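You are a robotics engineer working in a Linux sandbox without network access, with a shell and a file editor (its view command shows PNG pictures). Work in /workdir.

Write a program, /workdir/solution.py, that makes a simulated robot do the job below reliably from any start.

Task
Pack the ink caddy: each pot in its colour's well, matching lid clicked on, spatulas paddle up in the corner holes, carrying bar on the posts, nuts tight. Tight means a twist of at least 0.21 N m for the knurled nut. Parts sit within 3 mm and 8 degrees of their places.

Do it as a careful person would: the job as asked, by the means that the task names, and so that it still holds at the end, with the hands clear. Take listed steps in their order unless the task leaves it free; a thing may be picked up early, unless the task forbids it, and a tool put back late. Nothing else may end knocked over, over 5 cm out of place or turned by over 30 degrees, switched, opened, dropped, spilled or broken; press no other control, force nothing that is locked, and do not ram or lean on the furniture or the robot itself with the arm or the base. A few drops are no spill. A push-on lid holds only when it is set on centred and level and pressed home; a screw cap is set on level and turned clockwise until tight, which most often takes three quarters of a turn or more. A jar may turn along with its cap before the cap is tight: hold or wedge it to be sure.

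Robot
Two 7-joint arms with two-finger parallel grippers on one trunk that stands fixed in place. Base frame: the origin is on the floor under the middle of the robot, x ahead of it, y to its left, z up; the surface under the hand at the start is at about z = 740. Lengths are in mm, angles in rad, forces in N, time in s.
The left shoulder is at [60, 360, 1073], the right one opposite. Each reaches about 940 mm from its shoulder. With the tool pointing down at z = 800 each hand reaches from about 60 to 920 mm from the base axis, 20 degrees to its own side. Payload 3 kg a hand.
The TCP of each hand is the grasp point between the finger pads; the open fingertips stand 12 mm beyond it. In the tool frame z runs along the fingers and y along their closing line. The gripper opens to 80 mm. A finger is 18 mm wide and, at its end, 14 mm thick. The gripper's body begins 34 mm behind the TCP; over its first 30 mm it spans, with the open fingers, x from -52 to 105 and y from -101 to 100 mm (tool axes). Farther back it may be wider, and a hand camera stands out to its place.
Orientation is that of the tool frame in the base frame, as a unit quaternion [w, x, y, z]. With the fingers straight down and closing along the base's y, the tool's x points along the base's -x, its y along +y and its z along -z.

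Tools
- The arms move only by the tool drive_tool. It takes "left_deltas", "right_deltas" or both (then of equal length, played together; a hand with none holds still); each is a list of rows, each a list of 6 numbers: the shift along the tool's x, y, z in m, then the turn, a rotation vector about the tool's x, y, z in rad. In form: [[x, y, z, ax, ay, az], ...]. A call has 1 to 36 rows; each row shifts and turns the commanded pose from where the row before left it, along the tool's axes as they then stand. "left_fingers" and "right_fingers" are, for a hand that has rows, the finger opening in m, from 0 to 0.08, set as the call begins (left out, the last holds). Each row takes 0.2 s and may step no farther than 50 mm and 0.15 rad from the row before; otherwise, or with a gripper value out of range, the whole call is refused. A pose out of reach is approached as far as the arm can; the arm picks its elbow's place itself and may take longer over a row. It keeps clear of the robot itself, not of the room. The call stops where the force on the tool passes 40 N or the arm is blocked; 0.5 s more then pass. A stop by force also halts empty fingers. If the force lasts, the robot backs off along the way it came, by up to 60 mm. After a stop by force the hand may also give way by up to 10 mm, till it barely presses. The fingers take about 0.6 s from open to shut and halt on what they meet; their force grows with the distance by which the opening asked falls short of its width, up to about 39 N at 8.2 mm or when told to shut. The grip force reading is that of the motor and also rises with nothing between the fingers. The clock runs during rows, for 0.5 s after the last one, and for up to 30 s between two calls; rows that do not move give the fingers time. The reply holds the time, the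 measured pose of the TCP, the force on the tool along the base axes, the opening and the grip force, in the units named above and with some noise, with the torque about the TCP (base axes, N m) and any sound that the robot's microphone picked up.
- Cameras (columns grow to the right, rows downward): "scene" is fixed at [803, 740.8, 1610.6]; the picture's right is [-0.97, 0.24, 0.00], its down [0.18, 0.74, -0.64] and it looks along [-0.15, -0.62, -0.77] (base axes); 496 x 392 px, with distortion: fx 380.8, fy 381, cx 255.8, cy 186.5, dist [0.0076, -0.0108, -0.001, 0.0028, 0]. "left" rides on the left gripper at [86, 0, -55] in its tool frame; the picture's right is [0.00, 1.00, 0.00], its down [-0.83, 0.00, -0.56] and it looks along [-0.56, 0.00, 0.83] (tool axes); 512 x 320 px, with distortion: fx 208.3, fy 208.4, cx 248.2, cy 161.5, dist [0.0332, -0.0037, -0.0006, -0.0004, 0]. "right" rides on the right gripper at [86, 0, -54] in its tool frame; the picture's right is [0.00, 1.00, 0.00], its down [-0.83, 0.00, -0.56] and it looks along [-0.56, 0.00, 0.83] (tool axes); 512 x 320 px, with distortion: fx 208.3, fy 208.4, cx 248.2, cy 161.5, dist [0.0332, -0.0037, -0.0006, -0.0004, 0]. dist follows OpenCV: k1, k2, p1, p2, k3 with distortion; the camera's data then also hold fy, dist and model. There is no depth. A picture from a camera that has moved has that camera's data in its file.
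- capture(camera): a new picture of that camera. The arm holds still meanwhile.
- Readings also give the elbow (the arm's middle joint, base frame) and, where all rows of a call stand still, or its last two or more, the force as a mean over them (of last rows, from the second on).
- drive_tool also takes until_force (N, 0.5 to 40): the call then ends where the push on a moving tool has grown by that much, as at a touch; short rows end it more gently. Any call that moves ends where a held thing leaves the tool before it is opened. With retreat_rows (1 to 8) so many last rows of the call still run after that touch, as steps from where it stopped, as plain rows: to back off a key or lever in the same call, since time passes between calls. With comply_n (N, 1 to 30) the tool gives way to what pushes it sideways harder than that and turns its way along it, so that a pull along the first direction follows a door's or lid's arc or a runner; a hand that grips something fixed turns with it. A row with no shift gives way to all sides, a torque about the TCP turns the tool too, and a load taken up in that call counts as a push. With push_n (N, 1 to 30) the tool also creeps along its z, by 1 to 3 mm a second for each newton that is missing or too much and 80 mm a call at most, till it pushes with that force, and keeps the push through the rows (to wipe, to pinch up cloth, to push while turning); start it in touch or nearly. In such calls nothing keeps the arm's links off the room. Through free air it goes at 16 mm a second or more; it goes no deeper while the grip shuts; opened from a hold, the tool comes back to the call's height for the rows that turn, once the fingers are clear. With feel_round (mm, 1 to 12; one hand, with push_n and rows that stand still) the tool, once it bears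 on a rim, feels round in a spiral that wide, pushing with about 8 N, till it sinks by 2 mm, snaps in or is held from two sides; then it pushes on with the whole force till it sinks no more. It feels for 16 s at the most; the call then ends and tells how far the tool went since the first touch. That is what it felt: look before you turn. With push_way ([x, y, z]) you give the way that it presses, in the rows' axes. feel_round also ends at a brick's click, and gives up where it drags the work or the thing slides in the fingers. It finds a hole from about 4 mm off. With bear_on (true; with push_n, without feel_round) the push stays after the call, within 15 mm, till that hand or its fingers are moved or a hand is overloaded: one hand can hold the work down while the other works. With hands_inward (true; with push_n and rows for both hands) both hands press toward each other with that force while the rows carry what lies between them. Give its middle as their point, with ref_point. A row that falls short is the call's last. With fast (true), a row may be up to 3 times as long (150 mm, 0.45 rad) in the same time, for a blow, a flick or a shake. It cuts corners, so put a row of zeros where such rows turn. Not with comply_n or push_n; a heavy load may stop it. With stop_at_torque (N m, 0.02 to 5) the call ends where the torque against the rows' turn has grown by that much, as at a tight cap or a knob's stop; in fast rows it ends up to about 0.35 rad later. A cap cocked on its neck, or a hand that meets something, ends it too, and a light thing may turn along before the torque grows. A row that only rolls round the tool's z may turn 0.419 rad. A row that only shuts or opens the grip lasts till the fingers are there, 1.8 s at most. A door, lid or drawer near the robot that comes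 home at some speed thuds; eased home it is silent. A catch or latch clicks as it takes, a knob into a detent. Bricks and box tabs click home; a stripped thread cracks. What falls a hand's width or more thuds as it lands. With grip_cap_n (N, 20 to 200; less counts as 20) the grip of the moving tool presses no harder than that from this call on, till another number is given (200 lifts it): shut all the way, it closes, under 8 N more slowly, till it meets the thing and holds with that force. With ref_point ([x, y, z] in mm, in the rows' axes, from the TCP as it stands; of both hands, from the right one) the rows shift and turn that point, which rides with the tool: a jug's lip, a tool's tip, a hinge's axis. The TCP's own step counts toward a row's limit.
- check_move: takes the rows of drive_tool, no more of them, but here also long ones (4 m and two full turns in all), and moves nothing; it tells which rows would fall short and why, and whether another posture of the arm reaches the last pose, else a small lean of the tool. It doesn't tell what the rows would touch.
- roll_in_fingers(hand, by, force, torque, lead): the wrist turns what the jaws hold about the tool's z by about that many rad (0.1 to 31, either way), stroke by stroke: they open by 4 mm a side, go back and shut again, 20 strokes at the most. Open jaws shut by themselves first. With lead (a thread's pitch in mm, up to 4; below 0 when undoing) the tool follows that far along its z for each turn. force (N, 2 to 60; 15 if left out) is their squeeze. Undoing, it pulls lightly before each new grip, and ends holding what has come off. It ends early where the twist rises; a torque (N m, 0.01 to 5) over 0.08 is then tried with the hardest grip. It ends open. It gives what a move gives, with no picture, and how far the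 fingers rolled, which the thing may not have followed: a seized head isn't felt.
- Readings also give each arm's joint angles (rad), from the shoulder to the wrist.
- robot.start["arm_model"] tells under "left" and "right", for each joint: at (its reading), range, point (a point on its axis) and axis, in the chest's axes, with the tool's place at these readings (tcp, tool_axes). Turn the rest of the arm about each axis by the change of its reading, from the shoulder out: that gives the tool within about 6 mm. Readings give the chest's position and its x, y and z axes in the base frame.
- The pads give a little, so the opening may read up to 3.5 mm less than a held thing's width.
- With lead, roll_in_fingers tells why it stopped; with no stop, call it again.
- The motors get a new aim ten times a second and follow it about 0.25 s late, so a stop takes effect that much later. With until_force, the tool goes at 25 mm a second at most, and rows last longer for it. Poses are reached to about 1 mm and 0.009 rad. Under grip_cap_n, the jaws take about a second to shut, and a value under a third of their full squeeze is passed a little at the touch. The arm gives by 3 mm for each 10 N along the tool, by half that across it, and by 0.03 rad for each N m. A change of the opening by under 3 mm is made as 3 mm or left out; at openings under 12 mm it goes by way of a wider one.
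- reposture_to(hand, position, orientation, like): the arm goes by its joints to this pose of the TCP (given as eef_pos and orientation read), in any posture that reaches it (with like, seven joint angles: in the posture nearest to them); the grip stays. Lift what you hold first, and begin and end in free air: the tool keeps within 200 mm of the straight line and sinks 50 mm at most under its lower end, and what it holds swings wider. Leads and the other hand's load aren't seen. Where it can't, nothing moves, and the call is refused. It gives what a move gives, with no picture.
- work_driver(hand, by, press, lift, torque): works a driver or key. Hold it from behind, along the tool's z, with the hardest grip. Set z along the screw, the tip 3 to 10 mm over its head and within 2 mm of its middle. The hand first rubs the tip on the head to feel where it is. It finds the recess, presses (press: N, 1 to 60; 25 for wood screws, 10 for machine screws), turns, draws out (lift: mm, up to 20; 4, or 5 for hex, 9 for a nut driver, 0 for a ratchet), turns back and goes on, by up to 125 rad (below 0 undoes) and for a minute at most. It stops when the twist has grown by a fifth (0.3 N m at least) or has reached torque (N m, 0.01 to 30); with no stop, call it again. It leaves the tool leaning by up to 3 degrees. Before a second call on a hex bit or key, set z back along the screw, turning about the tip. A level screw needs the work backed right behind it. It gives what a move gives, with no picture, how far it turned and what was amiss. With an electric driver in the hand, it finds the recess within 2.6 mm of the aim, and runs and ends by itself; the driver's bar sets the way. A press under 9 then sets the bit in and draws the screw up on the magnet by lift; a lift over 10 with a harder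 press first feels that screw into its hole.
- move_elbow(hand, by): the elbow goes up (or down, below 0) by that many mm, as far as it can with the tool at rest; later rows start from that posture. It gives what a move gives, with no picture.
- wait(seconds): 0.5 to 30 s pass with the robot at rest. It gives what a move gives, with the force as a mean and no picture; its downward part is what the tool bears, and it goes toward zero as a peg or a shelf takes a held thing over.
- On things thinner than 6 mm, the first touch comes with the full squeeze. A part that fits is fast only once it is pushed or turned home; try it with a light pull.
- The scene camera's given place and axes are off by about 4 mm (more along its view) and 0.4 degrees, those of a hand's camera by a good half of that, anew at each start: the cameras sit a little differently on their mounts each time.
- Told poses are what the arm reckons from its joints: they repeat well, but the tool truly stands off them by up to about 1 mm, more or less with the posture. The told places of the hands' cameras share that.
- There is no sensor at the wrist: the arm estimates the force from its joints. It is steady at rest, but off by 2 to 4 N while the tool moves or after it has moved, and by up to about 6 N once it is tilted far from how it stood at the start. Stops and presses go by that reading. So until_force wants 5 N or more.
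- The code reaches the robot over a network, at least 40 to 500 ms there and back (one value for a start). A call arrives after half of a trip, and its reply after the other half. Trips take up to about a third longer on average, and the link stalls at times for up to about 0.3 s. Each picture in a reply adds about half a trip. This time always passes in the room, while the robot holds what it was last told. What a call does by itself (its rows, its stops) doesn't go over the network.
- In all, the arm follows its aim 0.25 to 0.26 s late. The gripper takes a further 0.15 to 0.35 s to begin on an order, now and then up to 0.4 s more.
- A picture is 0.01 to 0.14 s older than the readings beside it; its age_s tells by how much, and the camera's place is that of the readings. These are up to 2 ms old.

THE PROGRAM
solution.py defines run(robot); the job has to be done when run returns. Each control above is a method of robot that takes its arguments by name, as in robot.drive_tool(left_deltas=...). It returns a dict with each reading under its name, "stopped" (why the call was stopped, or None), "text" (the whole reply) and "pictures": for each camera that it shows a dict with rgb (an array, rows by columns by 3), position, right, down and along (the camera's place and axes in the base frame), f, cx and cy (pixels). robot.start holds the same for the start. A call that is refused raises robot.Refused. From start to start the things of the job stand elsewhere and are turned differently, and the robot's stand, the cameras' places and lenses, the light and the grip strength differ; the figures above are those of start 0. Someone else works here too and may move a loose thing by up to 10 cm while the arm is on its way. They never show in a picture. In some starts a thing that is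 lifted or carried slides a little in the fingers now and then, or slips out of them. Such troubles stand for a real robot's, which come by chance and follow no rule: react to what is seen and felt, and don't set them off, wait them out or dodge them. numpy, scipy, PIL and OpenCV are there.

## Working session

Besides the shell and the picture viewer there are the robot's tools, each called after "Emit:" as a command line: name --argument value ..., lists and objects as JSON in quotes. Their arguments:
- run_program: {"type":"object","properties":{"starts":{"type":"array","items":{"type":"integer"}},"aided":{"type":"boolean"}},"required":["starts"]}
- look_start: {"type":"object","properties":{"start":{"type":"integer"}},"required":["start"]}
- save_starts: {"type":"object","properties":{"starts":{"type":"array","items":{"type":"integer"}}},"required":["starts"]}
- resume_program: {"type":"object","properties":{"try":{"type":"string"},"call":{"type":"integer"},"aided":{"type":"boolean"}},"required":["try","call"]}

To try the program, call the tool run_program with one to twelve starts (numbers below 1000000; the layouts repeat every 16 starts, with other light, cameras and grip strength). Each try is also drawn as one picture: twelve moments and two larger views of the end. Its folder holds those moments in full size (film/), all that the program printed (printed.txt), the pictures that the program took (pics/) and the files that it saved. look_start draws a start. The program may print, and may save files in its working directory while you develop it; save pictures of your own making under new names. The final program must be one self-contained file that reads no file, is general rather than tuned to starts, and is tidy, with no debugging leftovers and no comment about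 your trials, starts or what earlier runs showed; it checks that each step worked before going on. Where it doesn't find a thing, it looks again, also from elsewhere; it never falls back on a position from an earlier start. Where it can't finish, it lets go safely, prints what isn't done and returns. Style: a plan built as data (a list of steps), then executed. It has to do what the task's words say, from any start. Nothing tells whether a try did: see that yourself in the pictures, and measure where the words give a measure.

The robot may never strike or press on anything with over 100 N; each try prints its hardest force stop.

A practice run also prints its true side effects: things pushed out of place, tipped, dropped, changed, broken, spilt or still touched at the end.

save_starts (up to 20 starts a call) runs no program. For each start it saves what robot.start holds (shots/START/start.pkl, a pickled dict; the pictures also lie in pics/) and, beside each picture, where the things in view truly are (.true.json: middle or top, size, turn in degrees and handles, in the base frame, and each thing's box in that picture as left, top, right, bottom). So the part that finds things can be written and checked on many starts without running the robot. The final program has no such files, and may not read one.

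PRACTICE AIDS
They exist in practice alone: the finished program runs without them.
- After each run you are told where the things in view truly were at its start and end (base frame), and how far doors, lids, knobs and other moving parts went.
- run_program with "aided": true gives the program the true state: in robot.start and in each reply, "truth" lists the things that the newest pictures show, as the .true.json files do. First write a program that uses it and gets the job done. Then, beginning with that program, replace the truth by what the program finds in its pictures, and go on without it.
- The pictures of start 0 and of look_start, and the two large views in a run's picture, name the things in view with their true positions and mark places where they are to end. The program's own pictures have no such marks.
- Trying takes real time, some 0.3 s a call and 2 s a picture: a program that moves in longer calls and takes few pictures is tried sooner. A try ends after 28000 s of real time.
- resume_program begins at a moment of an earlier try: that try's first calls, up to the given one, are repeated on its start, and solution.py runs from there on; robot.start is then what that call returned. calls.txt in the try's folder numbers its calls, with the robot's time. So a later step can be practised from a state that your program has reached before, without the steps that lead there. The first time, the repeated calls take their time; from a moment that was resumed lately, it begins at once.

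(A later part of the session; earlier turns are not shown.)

View /workdir/view/s0.png

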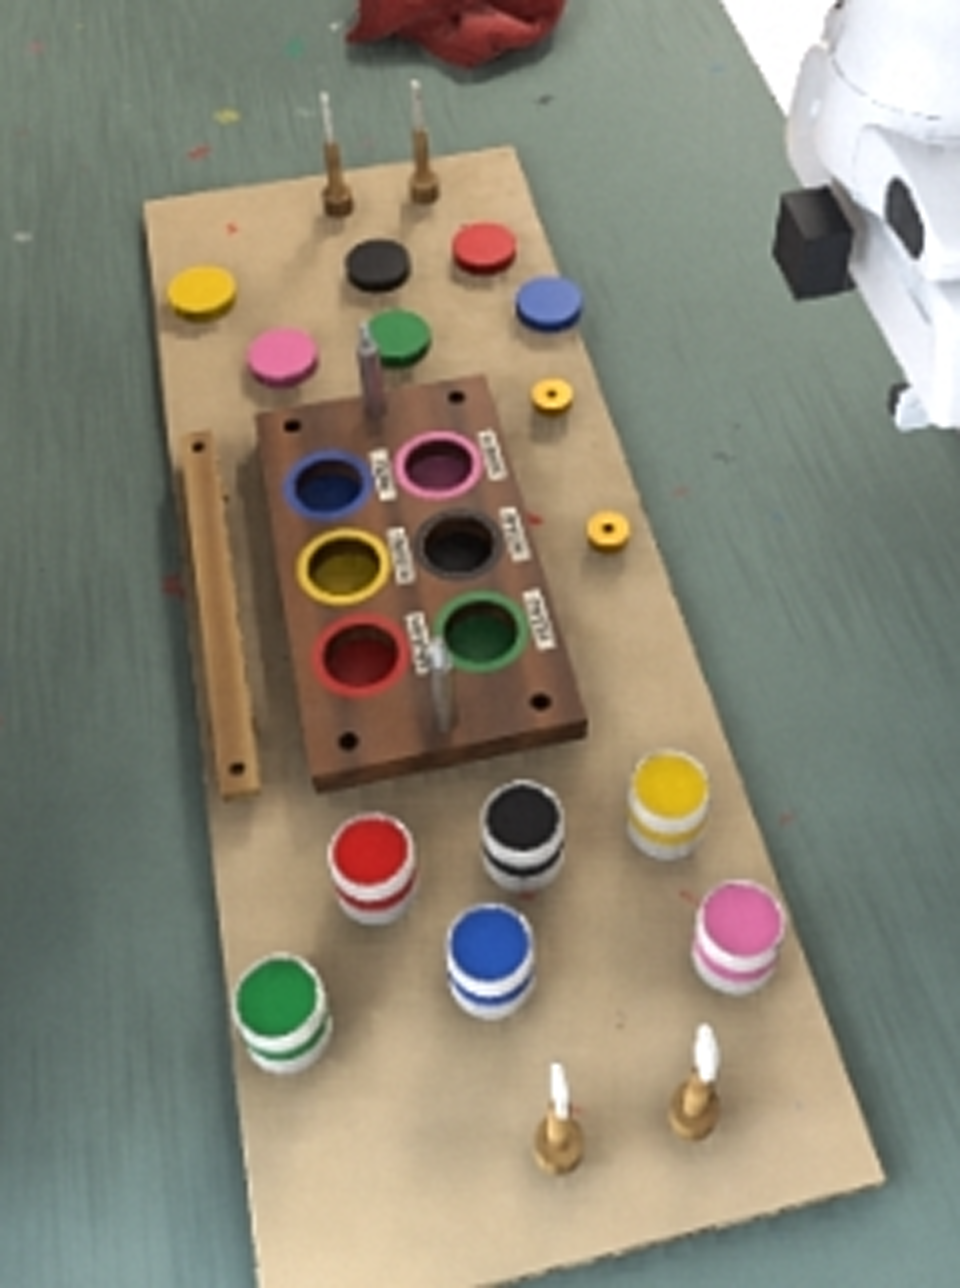

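View /workdir/view/r0.png

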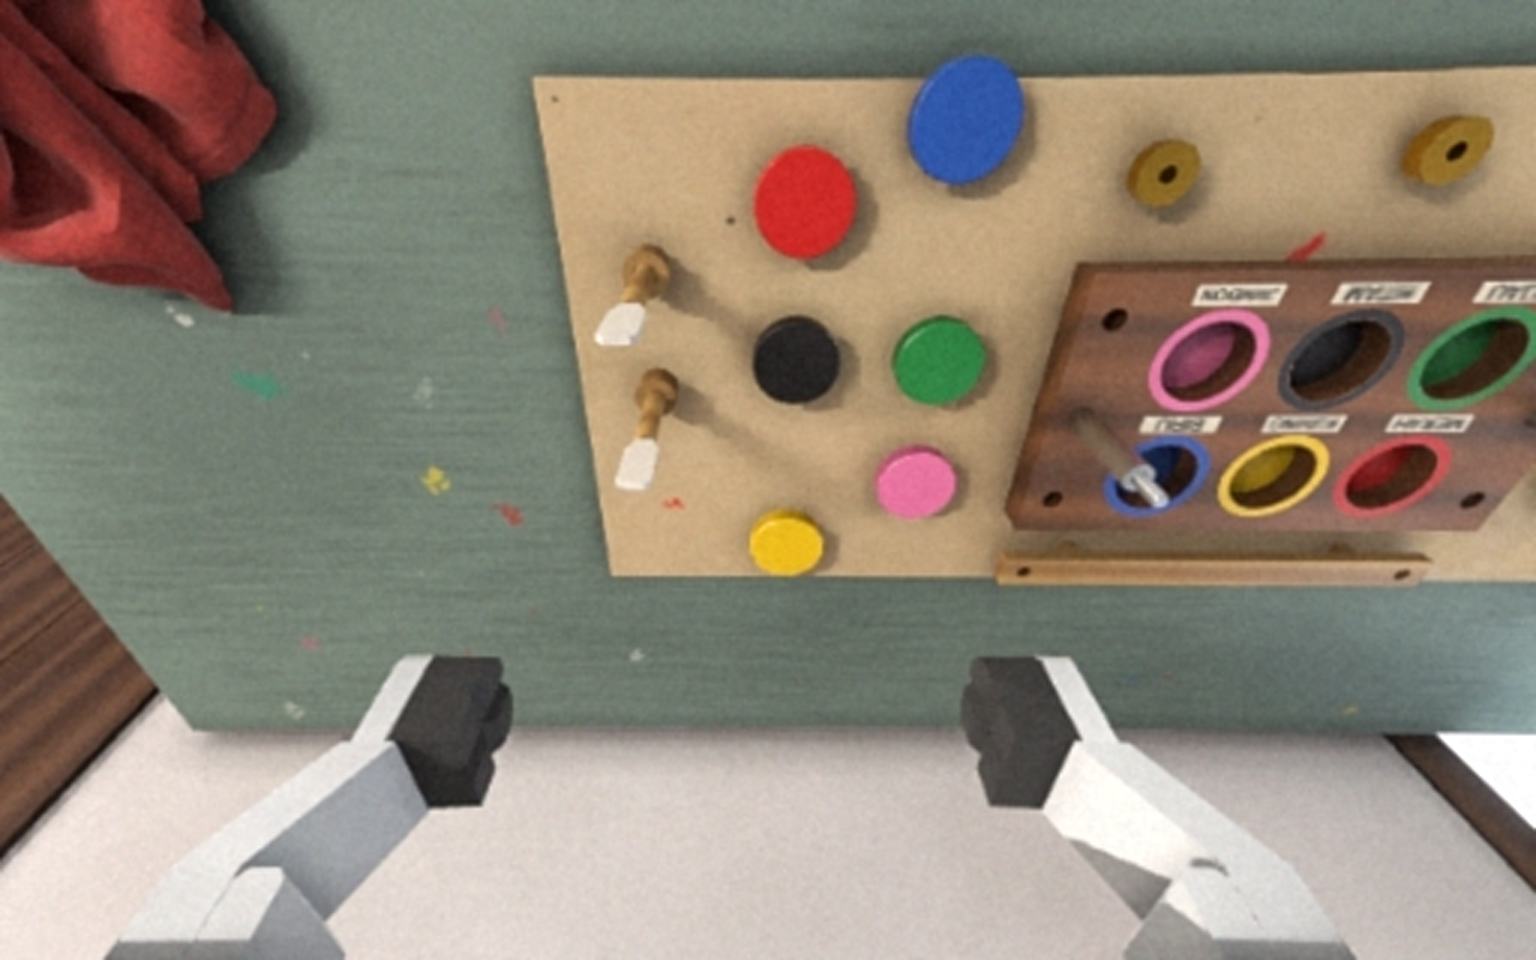

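View /workdir/view/scenes0.png

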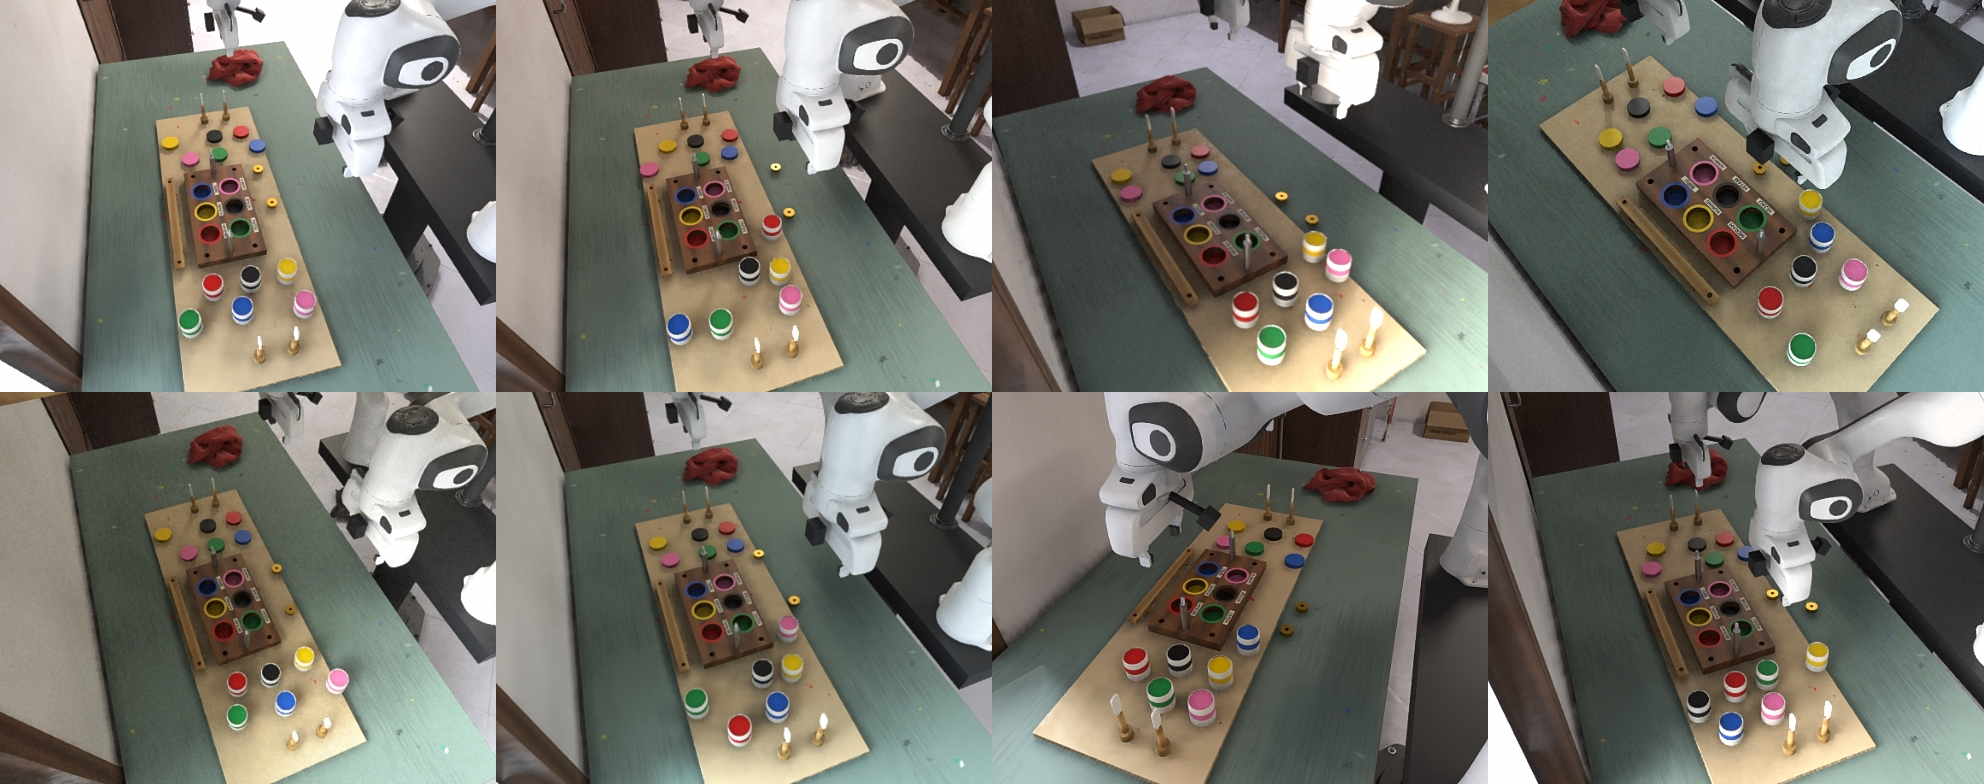

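View /workdir/view/scenes1.png

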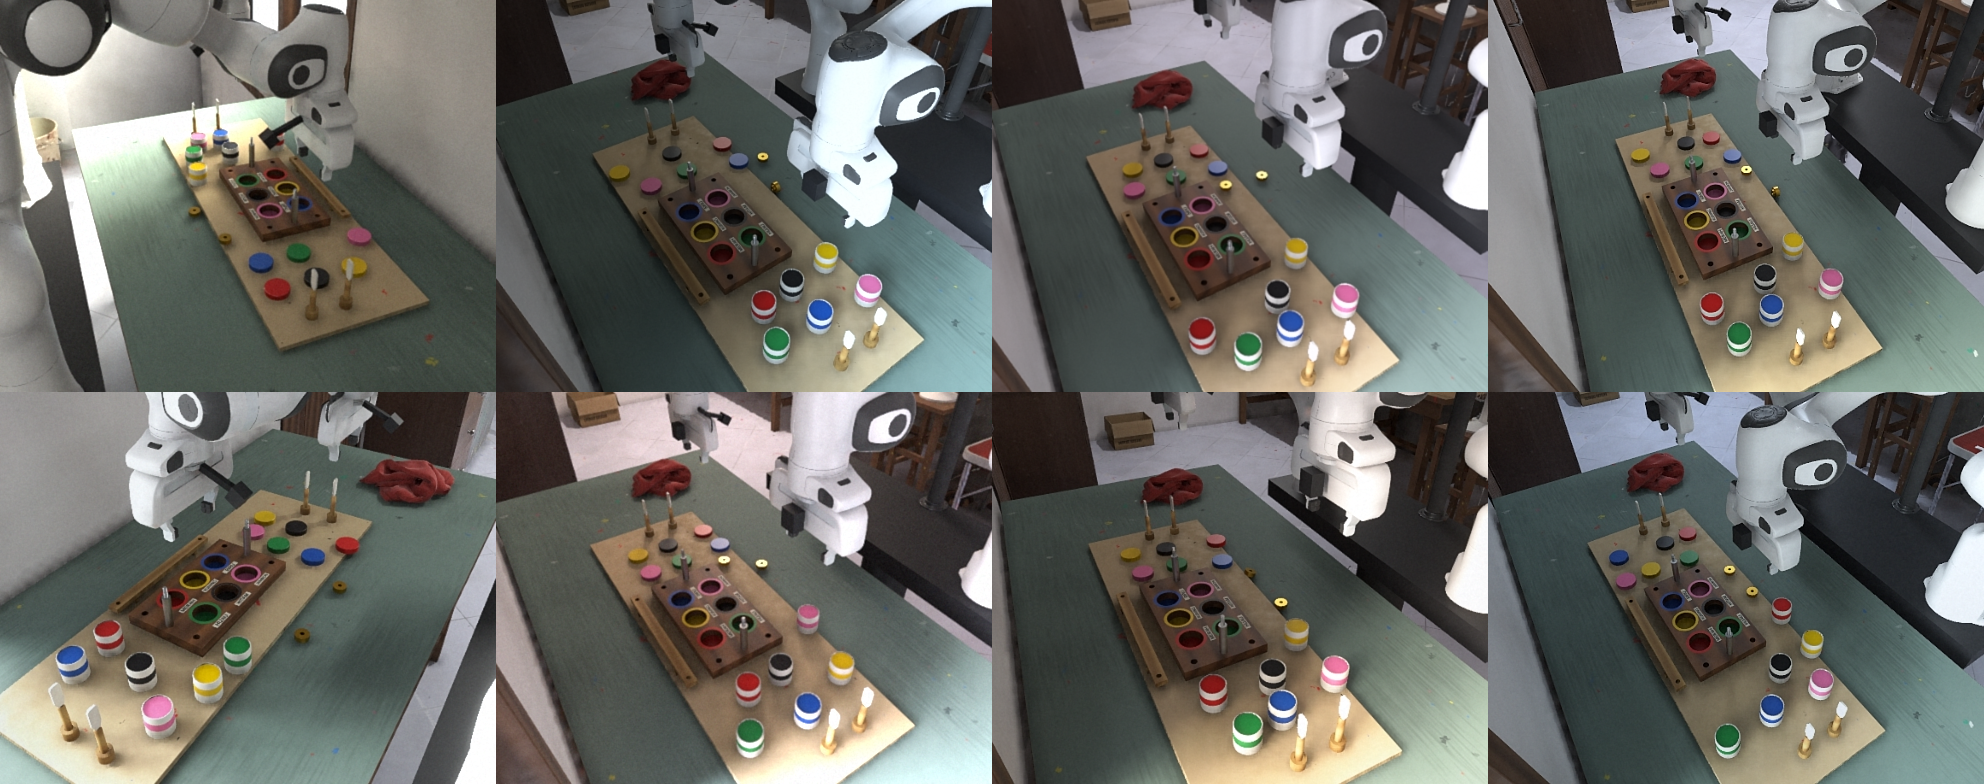

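```bash
cd /workdir; mkdir -p dev; cat > dev/base0.py <<'E'
import numpy as np, cv2, time, pickle
from scipy.spatial.transform import Rotation as Rot
def quat_R(q): return Rot.from_quat([q[1],q[2],q[3],q[0]]).as_matrix()
DOWN=np.diag([-1.,1,-1])
def down(yaw=0,pitch=0): return Rot.from_euler('z',yaw).as_matrix()@Rot.from_euler('y',pitch).as_matrix()@DOWN
class Rig:
    def __init__(s,robot): s.robot=robot; s.last=robot.start; s.log=[]
    def pose(s,h): return np.array(s.last[h+'_eef_pos'],float), quat_R(s.last[h+'_orientation'])
    def rows(s,p0,R0,p,R,step=40,turn=0.13):
        rv=Rot.from_matrix(R0.T@R).as_rotvec(); n=max(1,int(np.ceil(max(np.linalg.norm(p-p0)/step,np.linalg.norm(rv)/turn))))
        out=[]; Rc=R0
        for i in range(n):
            out.append(list(Rc.T@(p-p0)/n/1000)+list(rv/n)); Rc=Rc@Rot.from_rotvec(rv/n).as_matrix()
        return out
    def move(s,h,p,R,fingers=None,step=40,turn=0.13,verbose=True,**kw):
        p0,R0=s.pose(h); rows=s.rows(p0,R0,np.array(p,float),R,step,turn)
        while rows:
            a={h+'_deltas':[[float(x) for x in r] for r in rows[:36]]}; rows=rows[36:]
            if fingers is not None: a[h+'_fingers']=fingers/1000
            s.last=s.robot.drive_tool(**a,**kw)
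            if s.last['stopped']: break
        p1,R1=s.pose(h)
        if verbose: print(h,'t',s.last['t'],'to',np.round(p,1),'err',np.round(p1-p,1),np.round(Rot.from_matrix(R1@R.T).as_rotvec(),3),'F',s.last[h+'_contact_force'],'open',s.last[h+'_opening'],s.last[h+'_gripper_force'],'stop',s.last['stopped'],'pics',list(s.last.get('pictures',{})))
        return s.last
    def snap(s,c):
        r=s.robot.capture(camera=c); s.last={**s.last,**r}; s.log.append(r); return r
    def save(s): pickle.dump(s.log,open('log.pkl','wb'))
E
cat dev/base0.py > solution.py; cat >> solution.py <<'E'
def run(robot):
    g=Rig(robot)
    print([x for x in dir(robot) if not x.startswith('_')])
    print([t['name'] for t in robot.start.get('truth',[])])
    r=g.move('right',[720,-160,950],down()); print(r['text']); print(r.keys())
    r=g.snap('right'); print(r['text']); print(r.keys()); print(r.get('truth'))
    for p,R in [([700,-290,920],down()),([650,-60,850],down()),([740,10,900],down()),([740,110,900],down()),([860,10,900],down()),([720,60,930],down(0,0.5)),([700,-100,860],down(1.57,-0.4))]:
        g.move('right',[*g.pose('right')[0][:2],950],g.pose('right')[1]); g.move('right',[p[0],p[1],950],R); g.move('right',p,R); r=g.snap('right'); print([t['name'] for t in r.get('truth',[])])
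    g.move('right',[650,-200,1000],down())
    for p,R in [([720,370,900],down()),([680,505,920],down()),([750,230,900],down()),([650,335,840],down())]:
        g.move('left',[p[0],p[1],950],R); g.move('left',p,R); r=g.snap('left'); print([t['name'] for t in r.get('truth',[])])
    g.move('left',[650,335,950],down())
    g.save()
E
```

```text
(no output)
```

Emit:
run_program --starts '[0]' --aided true

```text
start 0: the program ran to its end; ended at 42 s after 44 calls; force stops 0; side effects: none; picture: runs/003_start0/film.png
truly, at the start (base frame, mm): red ink pot middle [811.0, 335.0, 777.0], turned -90.0 degrees; yellow ink pot middle [631.0, 335.0, 777.0], turned -90.0 degrees; blue ink pot middle [756.0, 405.0, 777.0], turned -40.0 degrees; green ink pot middle [874.0, 408.0, 777.0], turned -54.0 degrees; black ink pot middle [721.0, 335.0, 777.0], turned -90.0 degrees; pink ink pot middle [616.0, 424.0, 777.0], turned -11.0 degrees; pot spatula middle [666.0, 505.0, 810.0], turned -90.0 degrees; pot spatula middle [741.0, 505.0, 810.0], turned -90.0 degrees; pot spatula middle [666.0, -290.0, 810.0], turned -90.0 degrees; pot spatula middle [741.0, -290.0, 810.0], turned -90.0 degrees; carrying bar middle [883.0, 110.0, 765.0], turned -90.0 degrees; red lid middle [631.0, -203.0, 758.0], turned -90.0 degrees; yellow lid middle [866.0, -203.0, 758.0], turned 85.0 degrees; blue lid middle [594.0, -125.0, 758.0], turned -149.0 degrees; green lid middle [721.0, -115.0, 758.0], turned -90.0 degrees; black lid middle [721.0, -203.0, 758.0], turned -90.0 degrees
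truly, at the end (base frame, mm): red ink pot middle [811.0, 335.0, 777.0], turned -90.0 degrees; yellow ink pot middle [631.0, 335.0, 777.0], turned -90.0 degrees; blue ink pot middle [756.0, 405.0, 777.0], turned -40.0 degrees; green ink pot middle [874.0, 408.0, 777.0], turned -54.0 degrees; black ink pot middle [721.0, 335.0, 777.0], turned -90.0 degrees; pink ink pot middle [616.0, 424.0, 777.0], turned -11.0 degrees; pot spatula middle [666.0, 505.0, 810.0], turned -90.0 degrees; pot spatula middle [741.0, 505.0, 810.0], turned -90.0 degrees; pot spatula middle [666.0, -290.0, 810.0], turned -90.0 degrees; pot spatula middle [741.0, -290.0, 810.0], turned -90.0 degrees; carrying bar middle [883.0, 110.0, 765.0], turned -90.0 degrees; red lid middle [631.0, -203.0, 758.0], turned -90.0 degrees; yellow lid middle [866.0, -203.0, 758.0], turned 85.0 degrees; blue lid middle [594.0, -125.0, 758.0], turned -149.0 degrees; green lid middle [721.0, -115.0, 758.0], turned -90.0 degrees; black lid middle [721.0, -203.0, 758.0], turned -90.0 degrees
r [-0.6  0.6  0. ] [0.005 0.002 0.003] F [2.9, -0.6, 0.1] open 80.0 0.0 stop None pics []
['red ink pot', 'yellow ink pot', 'blue ink pot', 'green ink pot', 'black ink pot', 'pink ink pot', 'pot spatula', 'pot spatula', 'pot spatula', 'pot spatula', 'carrying bar', 'red lid', 'yellow lid', 'blue lid', 'green lid', 'black lid']
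right t 29.5 to [ 650 -200 1000] err [0.5 0.2 0.7] [-0.004  0.    -0.006] F [-0.1, 0.6, -0.7] open 80.0 0.0 stop None pics []
left t 31.5 to [720 370 950] err [0.5 0.4 1.3] [0.    0.004 0.   ] F [1.1, -1.3, 1.8] open 80.0 0.0 stop None pics []
left t 32.5 to [720 370 900] err [-0.1 -0.7 -0.9] [-0.002 -0.006  0.   ] F [1.2, -1.6, 0.3] open 80.0 0.0 stop None pics []
['red ink pot', 'yellow ink pot', 'blue ink pot', 'green ink pot', 'black ink pot', 'pink ink pot', 'pot spatula', 'pot spatula', 'pot spatula', 'pot spatula', 'carrying bar', 'red lid', 'yellow lid', 'blue lid', 'green lid', 'black lid']
left t 34.0 to [680 505 950] err [0.3 0.6 0.1] [-0.002  0.    -0.002] F [0.7, -1.3, 0.1] open 80.0 0.0 stop None pics []
left t 34.8 to [680 505 920] err [ 0.2 -0.1  0.7] [0.002 0.    0.   ] F [-0.3, -1.4, 0.0] open 80.0 0.1 stop None pics []
['red ink pot', 'yellow ink pot', 'blue ink pot', 'green ink pot', 'black ink pot', 'pink ink pot', 'pot spatula', 'pot spatula', 'pot spatula', 'pot spatula', 'carrying bar', 'red lid', 'yellow lid', 'blue lid', 'green lid', 'black lid']
left t 37.1 to [750 230 950] err [-0.5 -0.2 -1.6] [0.006 0.004 0.004] F [0.9, -0.7, -0.8] open 80.0 0.0 stop None pics []
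left t 38.0 to [750 230 900] err [0.2 0.3 1.1] [-0.006 -0.004  0.004] F [0.1, 0.1, 1.0] open 80.0 0.1 stop None pics []
['red ink pot', 'yellow ink pot', 'blue ink pot', 'green ink pot', 'black ink pot', 'pink ink pot', 'pot spatula', 'pot spatula', 'pot spatula', 'pot spatula', 'carrying bar', 'red lid', 'yellow lid', 'blue lid', 'green lid', 'black lid']
left t 39.5 to [650 335 950] err [0.7 0.1 0.5] [-0.002 -0.002 -0.008] F [1.1, -0.6, -0.1] open 80.0 0.1 stop None pics []
left t 40.7 to [650 335 840] err [0.1 0.3 0.2] [0.002 0.006 0.002] F [0.3, -0.9, 0.7] open 80.0 0.0 stop None pics []
['red ink pot', 'yellow ink pot', 'blue ink pot', 'green ink pot', 'black ink pot', 'pink ink pot', 'pot spatula', 'pot spatula', 'pot spatula', 'pot spatula', 'carrying bar', 'red lid', 'yellow lid', 'blue lid', 'green lid', 'black lid']
left t 42.0 to [650 335 950] err [-1.  -0.7 -0.2] [0.002 0.    0.002] F [1.2, -1.3, -1.0] open 80.0 0.0 stop None pics []
```

```bash
cd /workdir; ls runs/003_start0 runs/003_start0/pics; grep -v "^\['red" runs/003_start0/printed.txt | cut -c1-600 | head -90; head -5 runs/003_start0/calls.txt | cut -c1-300
```

```text
runs/003_start0:
calls.txt
film
film.png
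log.pkl
pics
printed.txt
solution.py

runs/003_start0/pics:
000_left.json
000_left.png
000_right.json
000_right.png
000_scene.json
000_scene.png
002_right.json
002_right.png
006_right.json
006_right.png
011_right.json
011_right.png
016_right.json
016_right.png
020_right.json
020_right.png
025_right.json
025_right.png
029_right.json
029_right.png
034_right.json
034_right.png
039_left.json
039_left.png
042_left.json
042_left.png
046_left.json
046_left.png
049_left.json
049_left.png
['Refused', 'start']
right t 1.5 to [ 720 -160  950] err [-0.1 -0.4 -0.7] [0.    0.002 0.002] F [-0.9, -0.4, 0.5] open 80.0 0.1 stop None pics []
t: 1.5
left_eef_pos: [529.2, 274.7, 1096.8]
left_orientation: [-0.001, -0.001, 1.0, 0.0]
left_contact_force: [1.5, -2.3, -0.3]
left_moment: [0.35, 0.13, 0.06]
left_opening: 80.0
left_gripper_force: 0.2
left_joint angles: [0.089, -0.232, 0.086, 2.258, 0.023, 1.115, 0.164]
left_elbow: [66.9, 352.0, 1399.0]
right_eef_pos: [719.9, -160.4, 949.3]
right_orientation: [-0.001, -0.001, 1.0, 0.0]
right_contact_force: [-0.9, -0.4, 0.5]
right_moment: [0.01, -0.03, -0.08]
right_opening: 80.0
right_gripper_force: 0.1
right_joint angles: [0.209, 0.553, 0.101, 1.604, -0.065, 0.99, 0.33]
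right_elbow: [289.1, -303.0, 1298.8]
right joints allow a turn about the tool's z of: [1.92, -4.363]
chest position: [0.1, 0.1, 1073.0]
chest axes: [[1.0, 0.0001, -0.0002], [-0.0001, 1.0, 0.0], [0.0002, 0.0, 1.0]]
dict_keys(['stopped', 'text', 't', 'left_eef_pos', 'left_orientation', 'left_contact_force', 'left_moment', 'left_opening', 'left_gripper_force', 'left_joint angles', 'left_elbow', 'right_eef_pos', 'right_orientation', 'right_contact_force', 'right_moment', 'right_opening', 'right_gripper_force', 'right_joint angles', 'right_elbow', "right joints allow a turn about the tool's z of", 'chest position', 'chest axes', 'truth', 'pictures'])
taken
dict_keys(['stopped', 'text', 'taken', 'truth', 'pictures'])
[{'name': 'red ink pot', 'centre': [811.0, 335.0, 777.0], 'size': [48.0, 48.0, 50.0], 'yaw': -90.0, 'tilt': 0, 'foot_top_z': [752.0, 802.0]}, {'name': 'yellow ink pot', 'centre': [631.0, 335.0, 777.0], 'size': [48.0, 48.0, 50.0], 'yaw': -90.0, 'tilt': 0, 'foot_top_z': [752.0, 802.0]}, {'name': 'blue ink pot', 'centre': [756.0, 405.0, 777.0], 'size': [48.0, 48.0, 50.0], 'yaw': -40.0, 'tilt': 0, 'foot_top_z': [752.0, 802.0]}, {'name': 'green ink pot', 'centre': [874.0, 408.0, 777.0], 'size': [48.0, 48.0, 50.0], 'yaw': -54.0, 'tilt': 0, 'foot_top_z': [752.0, 802.0]}, {'name': 'black ink pot', 'ce
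right t 2.4 to [ 719.9 -160.4  950. ] err [0.  0.4 0.4] [ 0.    -0.002 -0.002] F [-1.2, -0.7, 0.2] open 80.0 0.1 stop None pics []
right t 3.8 to [ 700 -290  950] err [ 0.2 -0.7 -0.2] [ 0.004 -0.002  0.002] F [0.5, 0.9, -0.4] open 80.0 0.0 stop None pics []
right t 4.7 to [ 700 -290  920] err [-0.3  0.7  0.2] [0. 0. 0.] F [0.9, 0.2, -1.1] open 80.0 0.1 stop None pics []
right t 5.6 to [ 699.7 -289.3  950. ] err [ 0.1 -0.7 -0.4] [0. 0. 0.] F [0.4, 0.9, -1.6] open 80.0 0.0 stop None pics []
right t 7.4 to [650 -60 950] err [ 0.7  0.3 -0.1] [-0.008  0.002 -0.002] F [-0.9, -0.3, 0.7] open 80.0 0.1 stop None pics []
right t 8.7 to [650 -60 850] err [-0.4  0.5 -0.4] [ 0.004  0.    -0.002] F [0.4, 1.0, -0.7] open 80.0 0.1 stop None pics []
right t 10.0 to [649.6 -59.5 950. ] err [0.  0.  0.5] [-0.    -0.002 -0.   ] F [0.7, 1.3, -2.5] open 80.0 0.1 stop None pics []
right t 11.3 to [740  10 950] err [-0.1  0.5 -1. ] [ 0.002  0.002 -0.002] F [-0.9, -0.8, -1.5] open 80.0 0.0 stop None pics []
right t 12.3 to [740  10 900] err [ 0.3 -0.7  1. ] [ 0.004 -0.002 -0.002] F [-0.4, 0.5, 1.1] open 80.0 0.1 stop None pics []
right t 13.4 to [740.3   9.3 950. ] err [ 0.3  0.1 -0.5] [0.    0.002 0.   ] F [0.9, 1.2, -0.4] open 80.0 0.2 stop None pics []
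right t 14.5 to [740 110 950] err [ -0.8 -43.6  -0.6] [-0.004  0.     0.006] F [0.4, 1.4, 0.3] open 80.0 0.0 stop None pics []
right t 15.3 to [740 110 900] err [ -1.4 -41.3  46.6] [-0.004 -0.002  0.006] F [0.7, 1.2, -0.4] open 80.0 0.0 stop None pics []
right t 16.3 to [738.6  68.7 950. ] err [-0.2 -0.1 -0.9] [ 0.002  0.002 -0.   ] F [1.5, 1.3, -1.5] open 80.0 0.0 stop None pics []
right t 17.1 to [860  10 950] err [-121.6   57.3    0.2] [-0.004  0.     0.006] F [1.5, 0.3, -1.9] open 80.0 0.1 stop None pics []
right t 18.0 to [860  10 900] err [-120.5   56.9   48.9] [-0.002 -0.002  0.006] F [1.0, 1.1, -1.2] open 80.0 0.0 stop None pics []
right t 19.1 to [739.5  66.9 950. ] err [-0.4 -0.1 -0.6] [-0.002  0.002 -0.   ] F [1.2, 1.0, -0.9] open 80.0 0.1 stop None pics []
right t 19.9 to [720  60 950] err [18.   5.9 -0.5] [-0.002 -0.498  0.007] F [0.9, 0.3, -0.9] open 80.0 0.1 stop None pics []
right t 20.7 to [720  60 930] err [17.   5.4 19.6] [-0.    -0.49   0.006] F [1.2, 0.8, -0.5] open 80.0 0.1 stop None pics []
right t 21.6 to [737.   65.4 950. ] err [-0.1  0.  -0.4] [0. 0. 0.] F [1.2, 0.9, -0.6] open 80.0 0.0 stop None pics []
right t 25.0 to [ 700 -100  950] err [-0.3 -0.2  0.3] [-0.003  0.    -0.006] F [1.2, -0.3, 0.8] open 80.0 0.0 stop None pics []
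right t 26.2 to [ 700 -100  860] err [-0.6  0.6  0. ] [0.005 0.002 0.003] F [2.9, -0.6, 0.1] open 80.0 0.0 stop None pics []
right t 29.5 to [ 650 -200 1000] err [0.5 0.2 0.7] [-0.004  0.    -0.006] F [-0.1, 0.6, -0.7] open 80.0 0.0 stop None pics []
left t 31.5 to [720 370 950] err [0.5 0.4 1.3] [0.    0.004 0.   ] F [1.1, -1.3, 1.8] open 80.0 0.0 stop None pics []
left t 32.5 to [720 370 900] err [-0.1 -0.7 -0.9] [-0.002 -0.006  0.   ] F [1.2, -1.6, 0.3] open 80.0 0.0 stop None pics []
left t 34.0 to [680 505 950] err [0.3 0.6 0.1] [-0.002  0.    -0.002] F [0.7, -1.3, 0.1] open 80.0 0.0 stop None pics []
left t 34.8 to [680 505 920] err [ 0.2 -0.1  0.7] [0.002 0.    0.   ] F [-0.3, -1.4, 0.0] open 80.0 0.1 stop None pics []
left t 37.1 to [750 230 950] err [-0.5 -0.2 -1.6] [0.006 0.004 0.004] F [0.9, -0.7, -0.8] open 80.0 0.0 stop None pics []
left t 38.0 to [750 230 900] err [0.2 0.3 1.1] [-0.006 -0.004  0.004] F [0.1, 0.1, 1.0] open 80.0 0.1 stop None pics []
left t 39.5 to [650 335 950] err [0.7 0.1 0.5] [-0.002 -0.002 -0.008] F [1.1, -0.6, -0.1] open 80.0 0.1 stop None pics []
left t 40.7 to [650 335 840] err [0.1 0.3 0.2] [0.002 0.006 0.002] F [0.3, -0.9, 0.7] open 80.0 0.0 stop None pics []
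left t 42.0 to [650 335 950] err [-1.  -0.7 -0.2] [0.002 0.    0.002] F [1.2, -1.3, -1.0] open 80.0 0.0 stop None pics []
1 1.5 s drive_tool
2 1.6 s capture
3 2.4 s drive_tool
4 3.8 s drive_tool
5 4.7 s drive_tool
```

View /workdir/runs/003_start0/film.png

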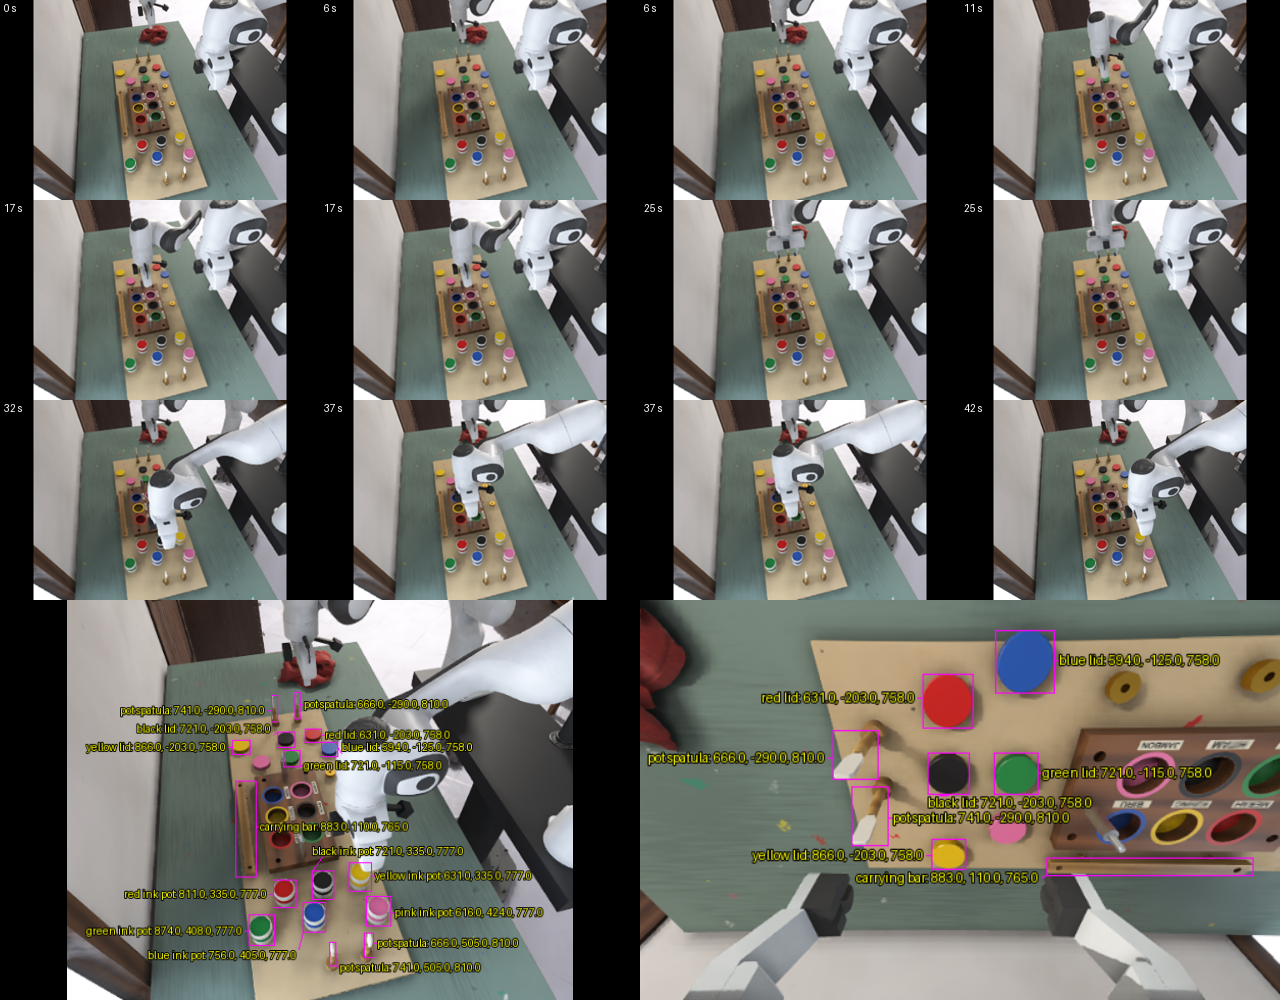

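```bash
cd /workdir; cat > dev/mont.py <<'E'
import sys, cv2, numpy as np
out=sys.argv[1]; sc=float(sys.argv[2]); cols=int(sys.argv[3]); ims=[]
for f in sys.argv[4:]:
    im=cv2.imread(f); im=cv2.resize(im,None,fx=sc,fy=sc,interpolation=cv2.INTER_CUBIC)
    cv2.putText(im,f.split('/')[-1],(4,14),0,0.5,(0,255,255),1); ims.append(im)
H=max(i.shape[0] for i in ims); W=max(i.shape[1] for i in ims)
ims=[cv2.copyMakeBorder(i,0,H-i.shape[0],0,W-i.shape[1],0) for i in ims]
while len(ims)%cols: ims.append(np.zeros_like(ims[0]))
cv2.imwrite(out,np.vstack([np.hstack(ims[i:i+cols]) for i in range(0,len(ims),cols)]))
E
P=runs/003_start0/pics; python3 dev/mont.py view/a.png 1.9 2 $P/006_right.png $P/011_right.png $P/016_right.png $P/034_right.png;  python3 dev/mont.py view/b.png 1.9 2 $P/039_left.png $P/042_left.png $P/046_left.png $P/049_left.png
```

```text
(no output)
```

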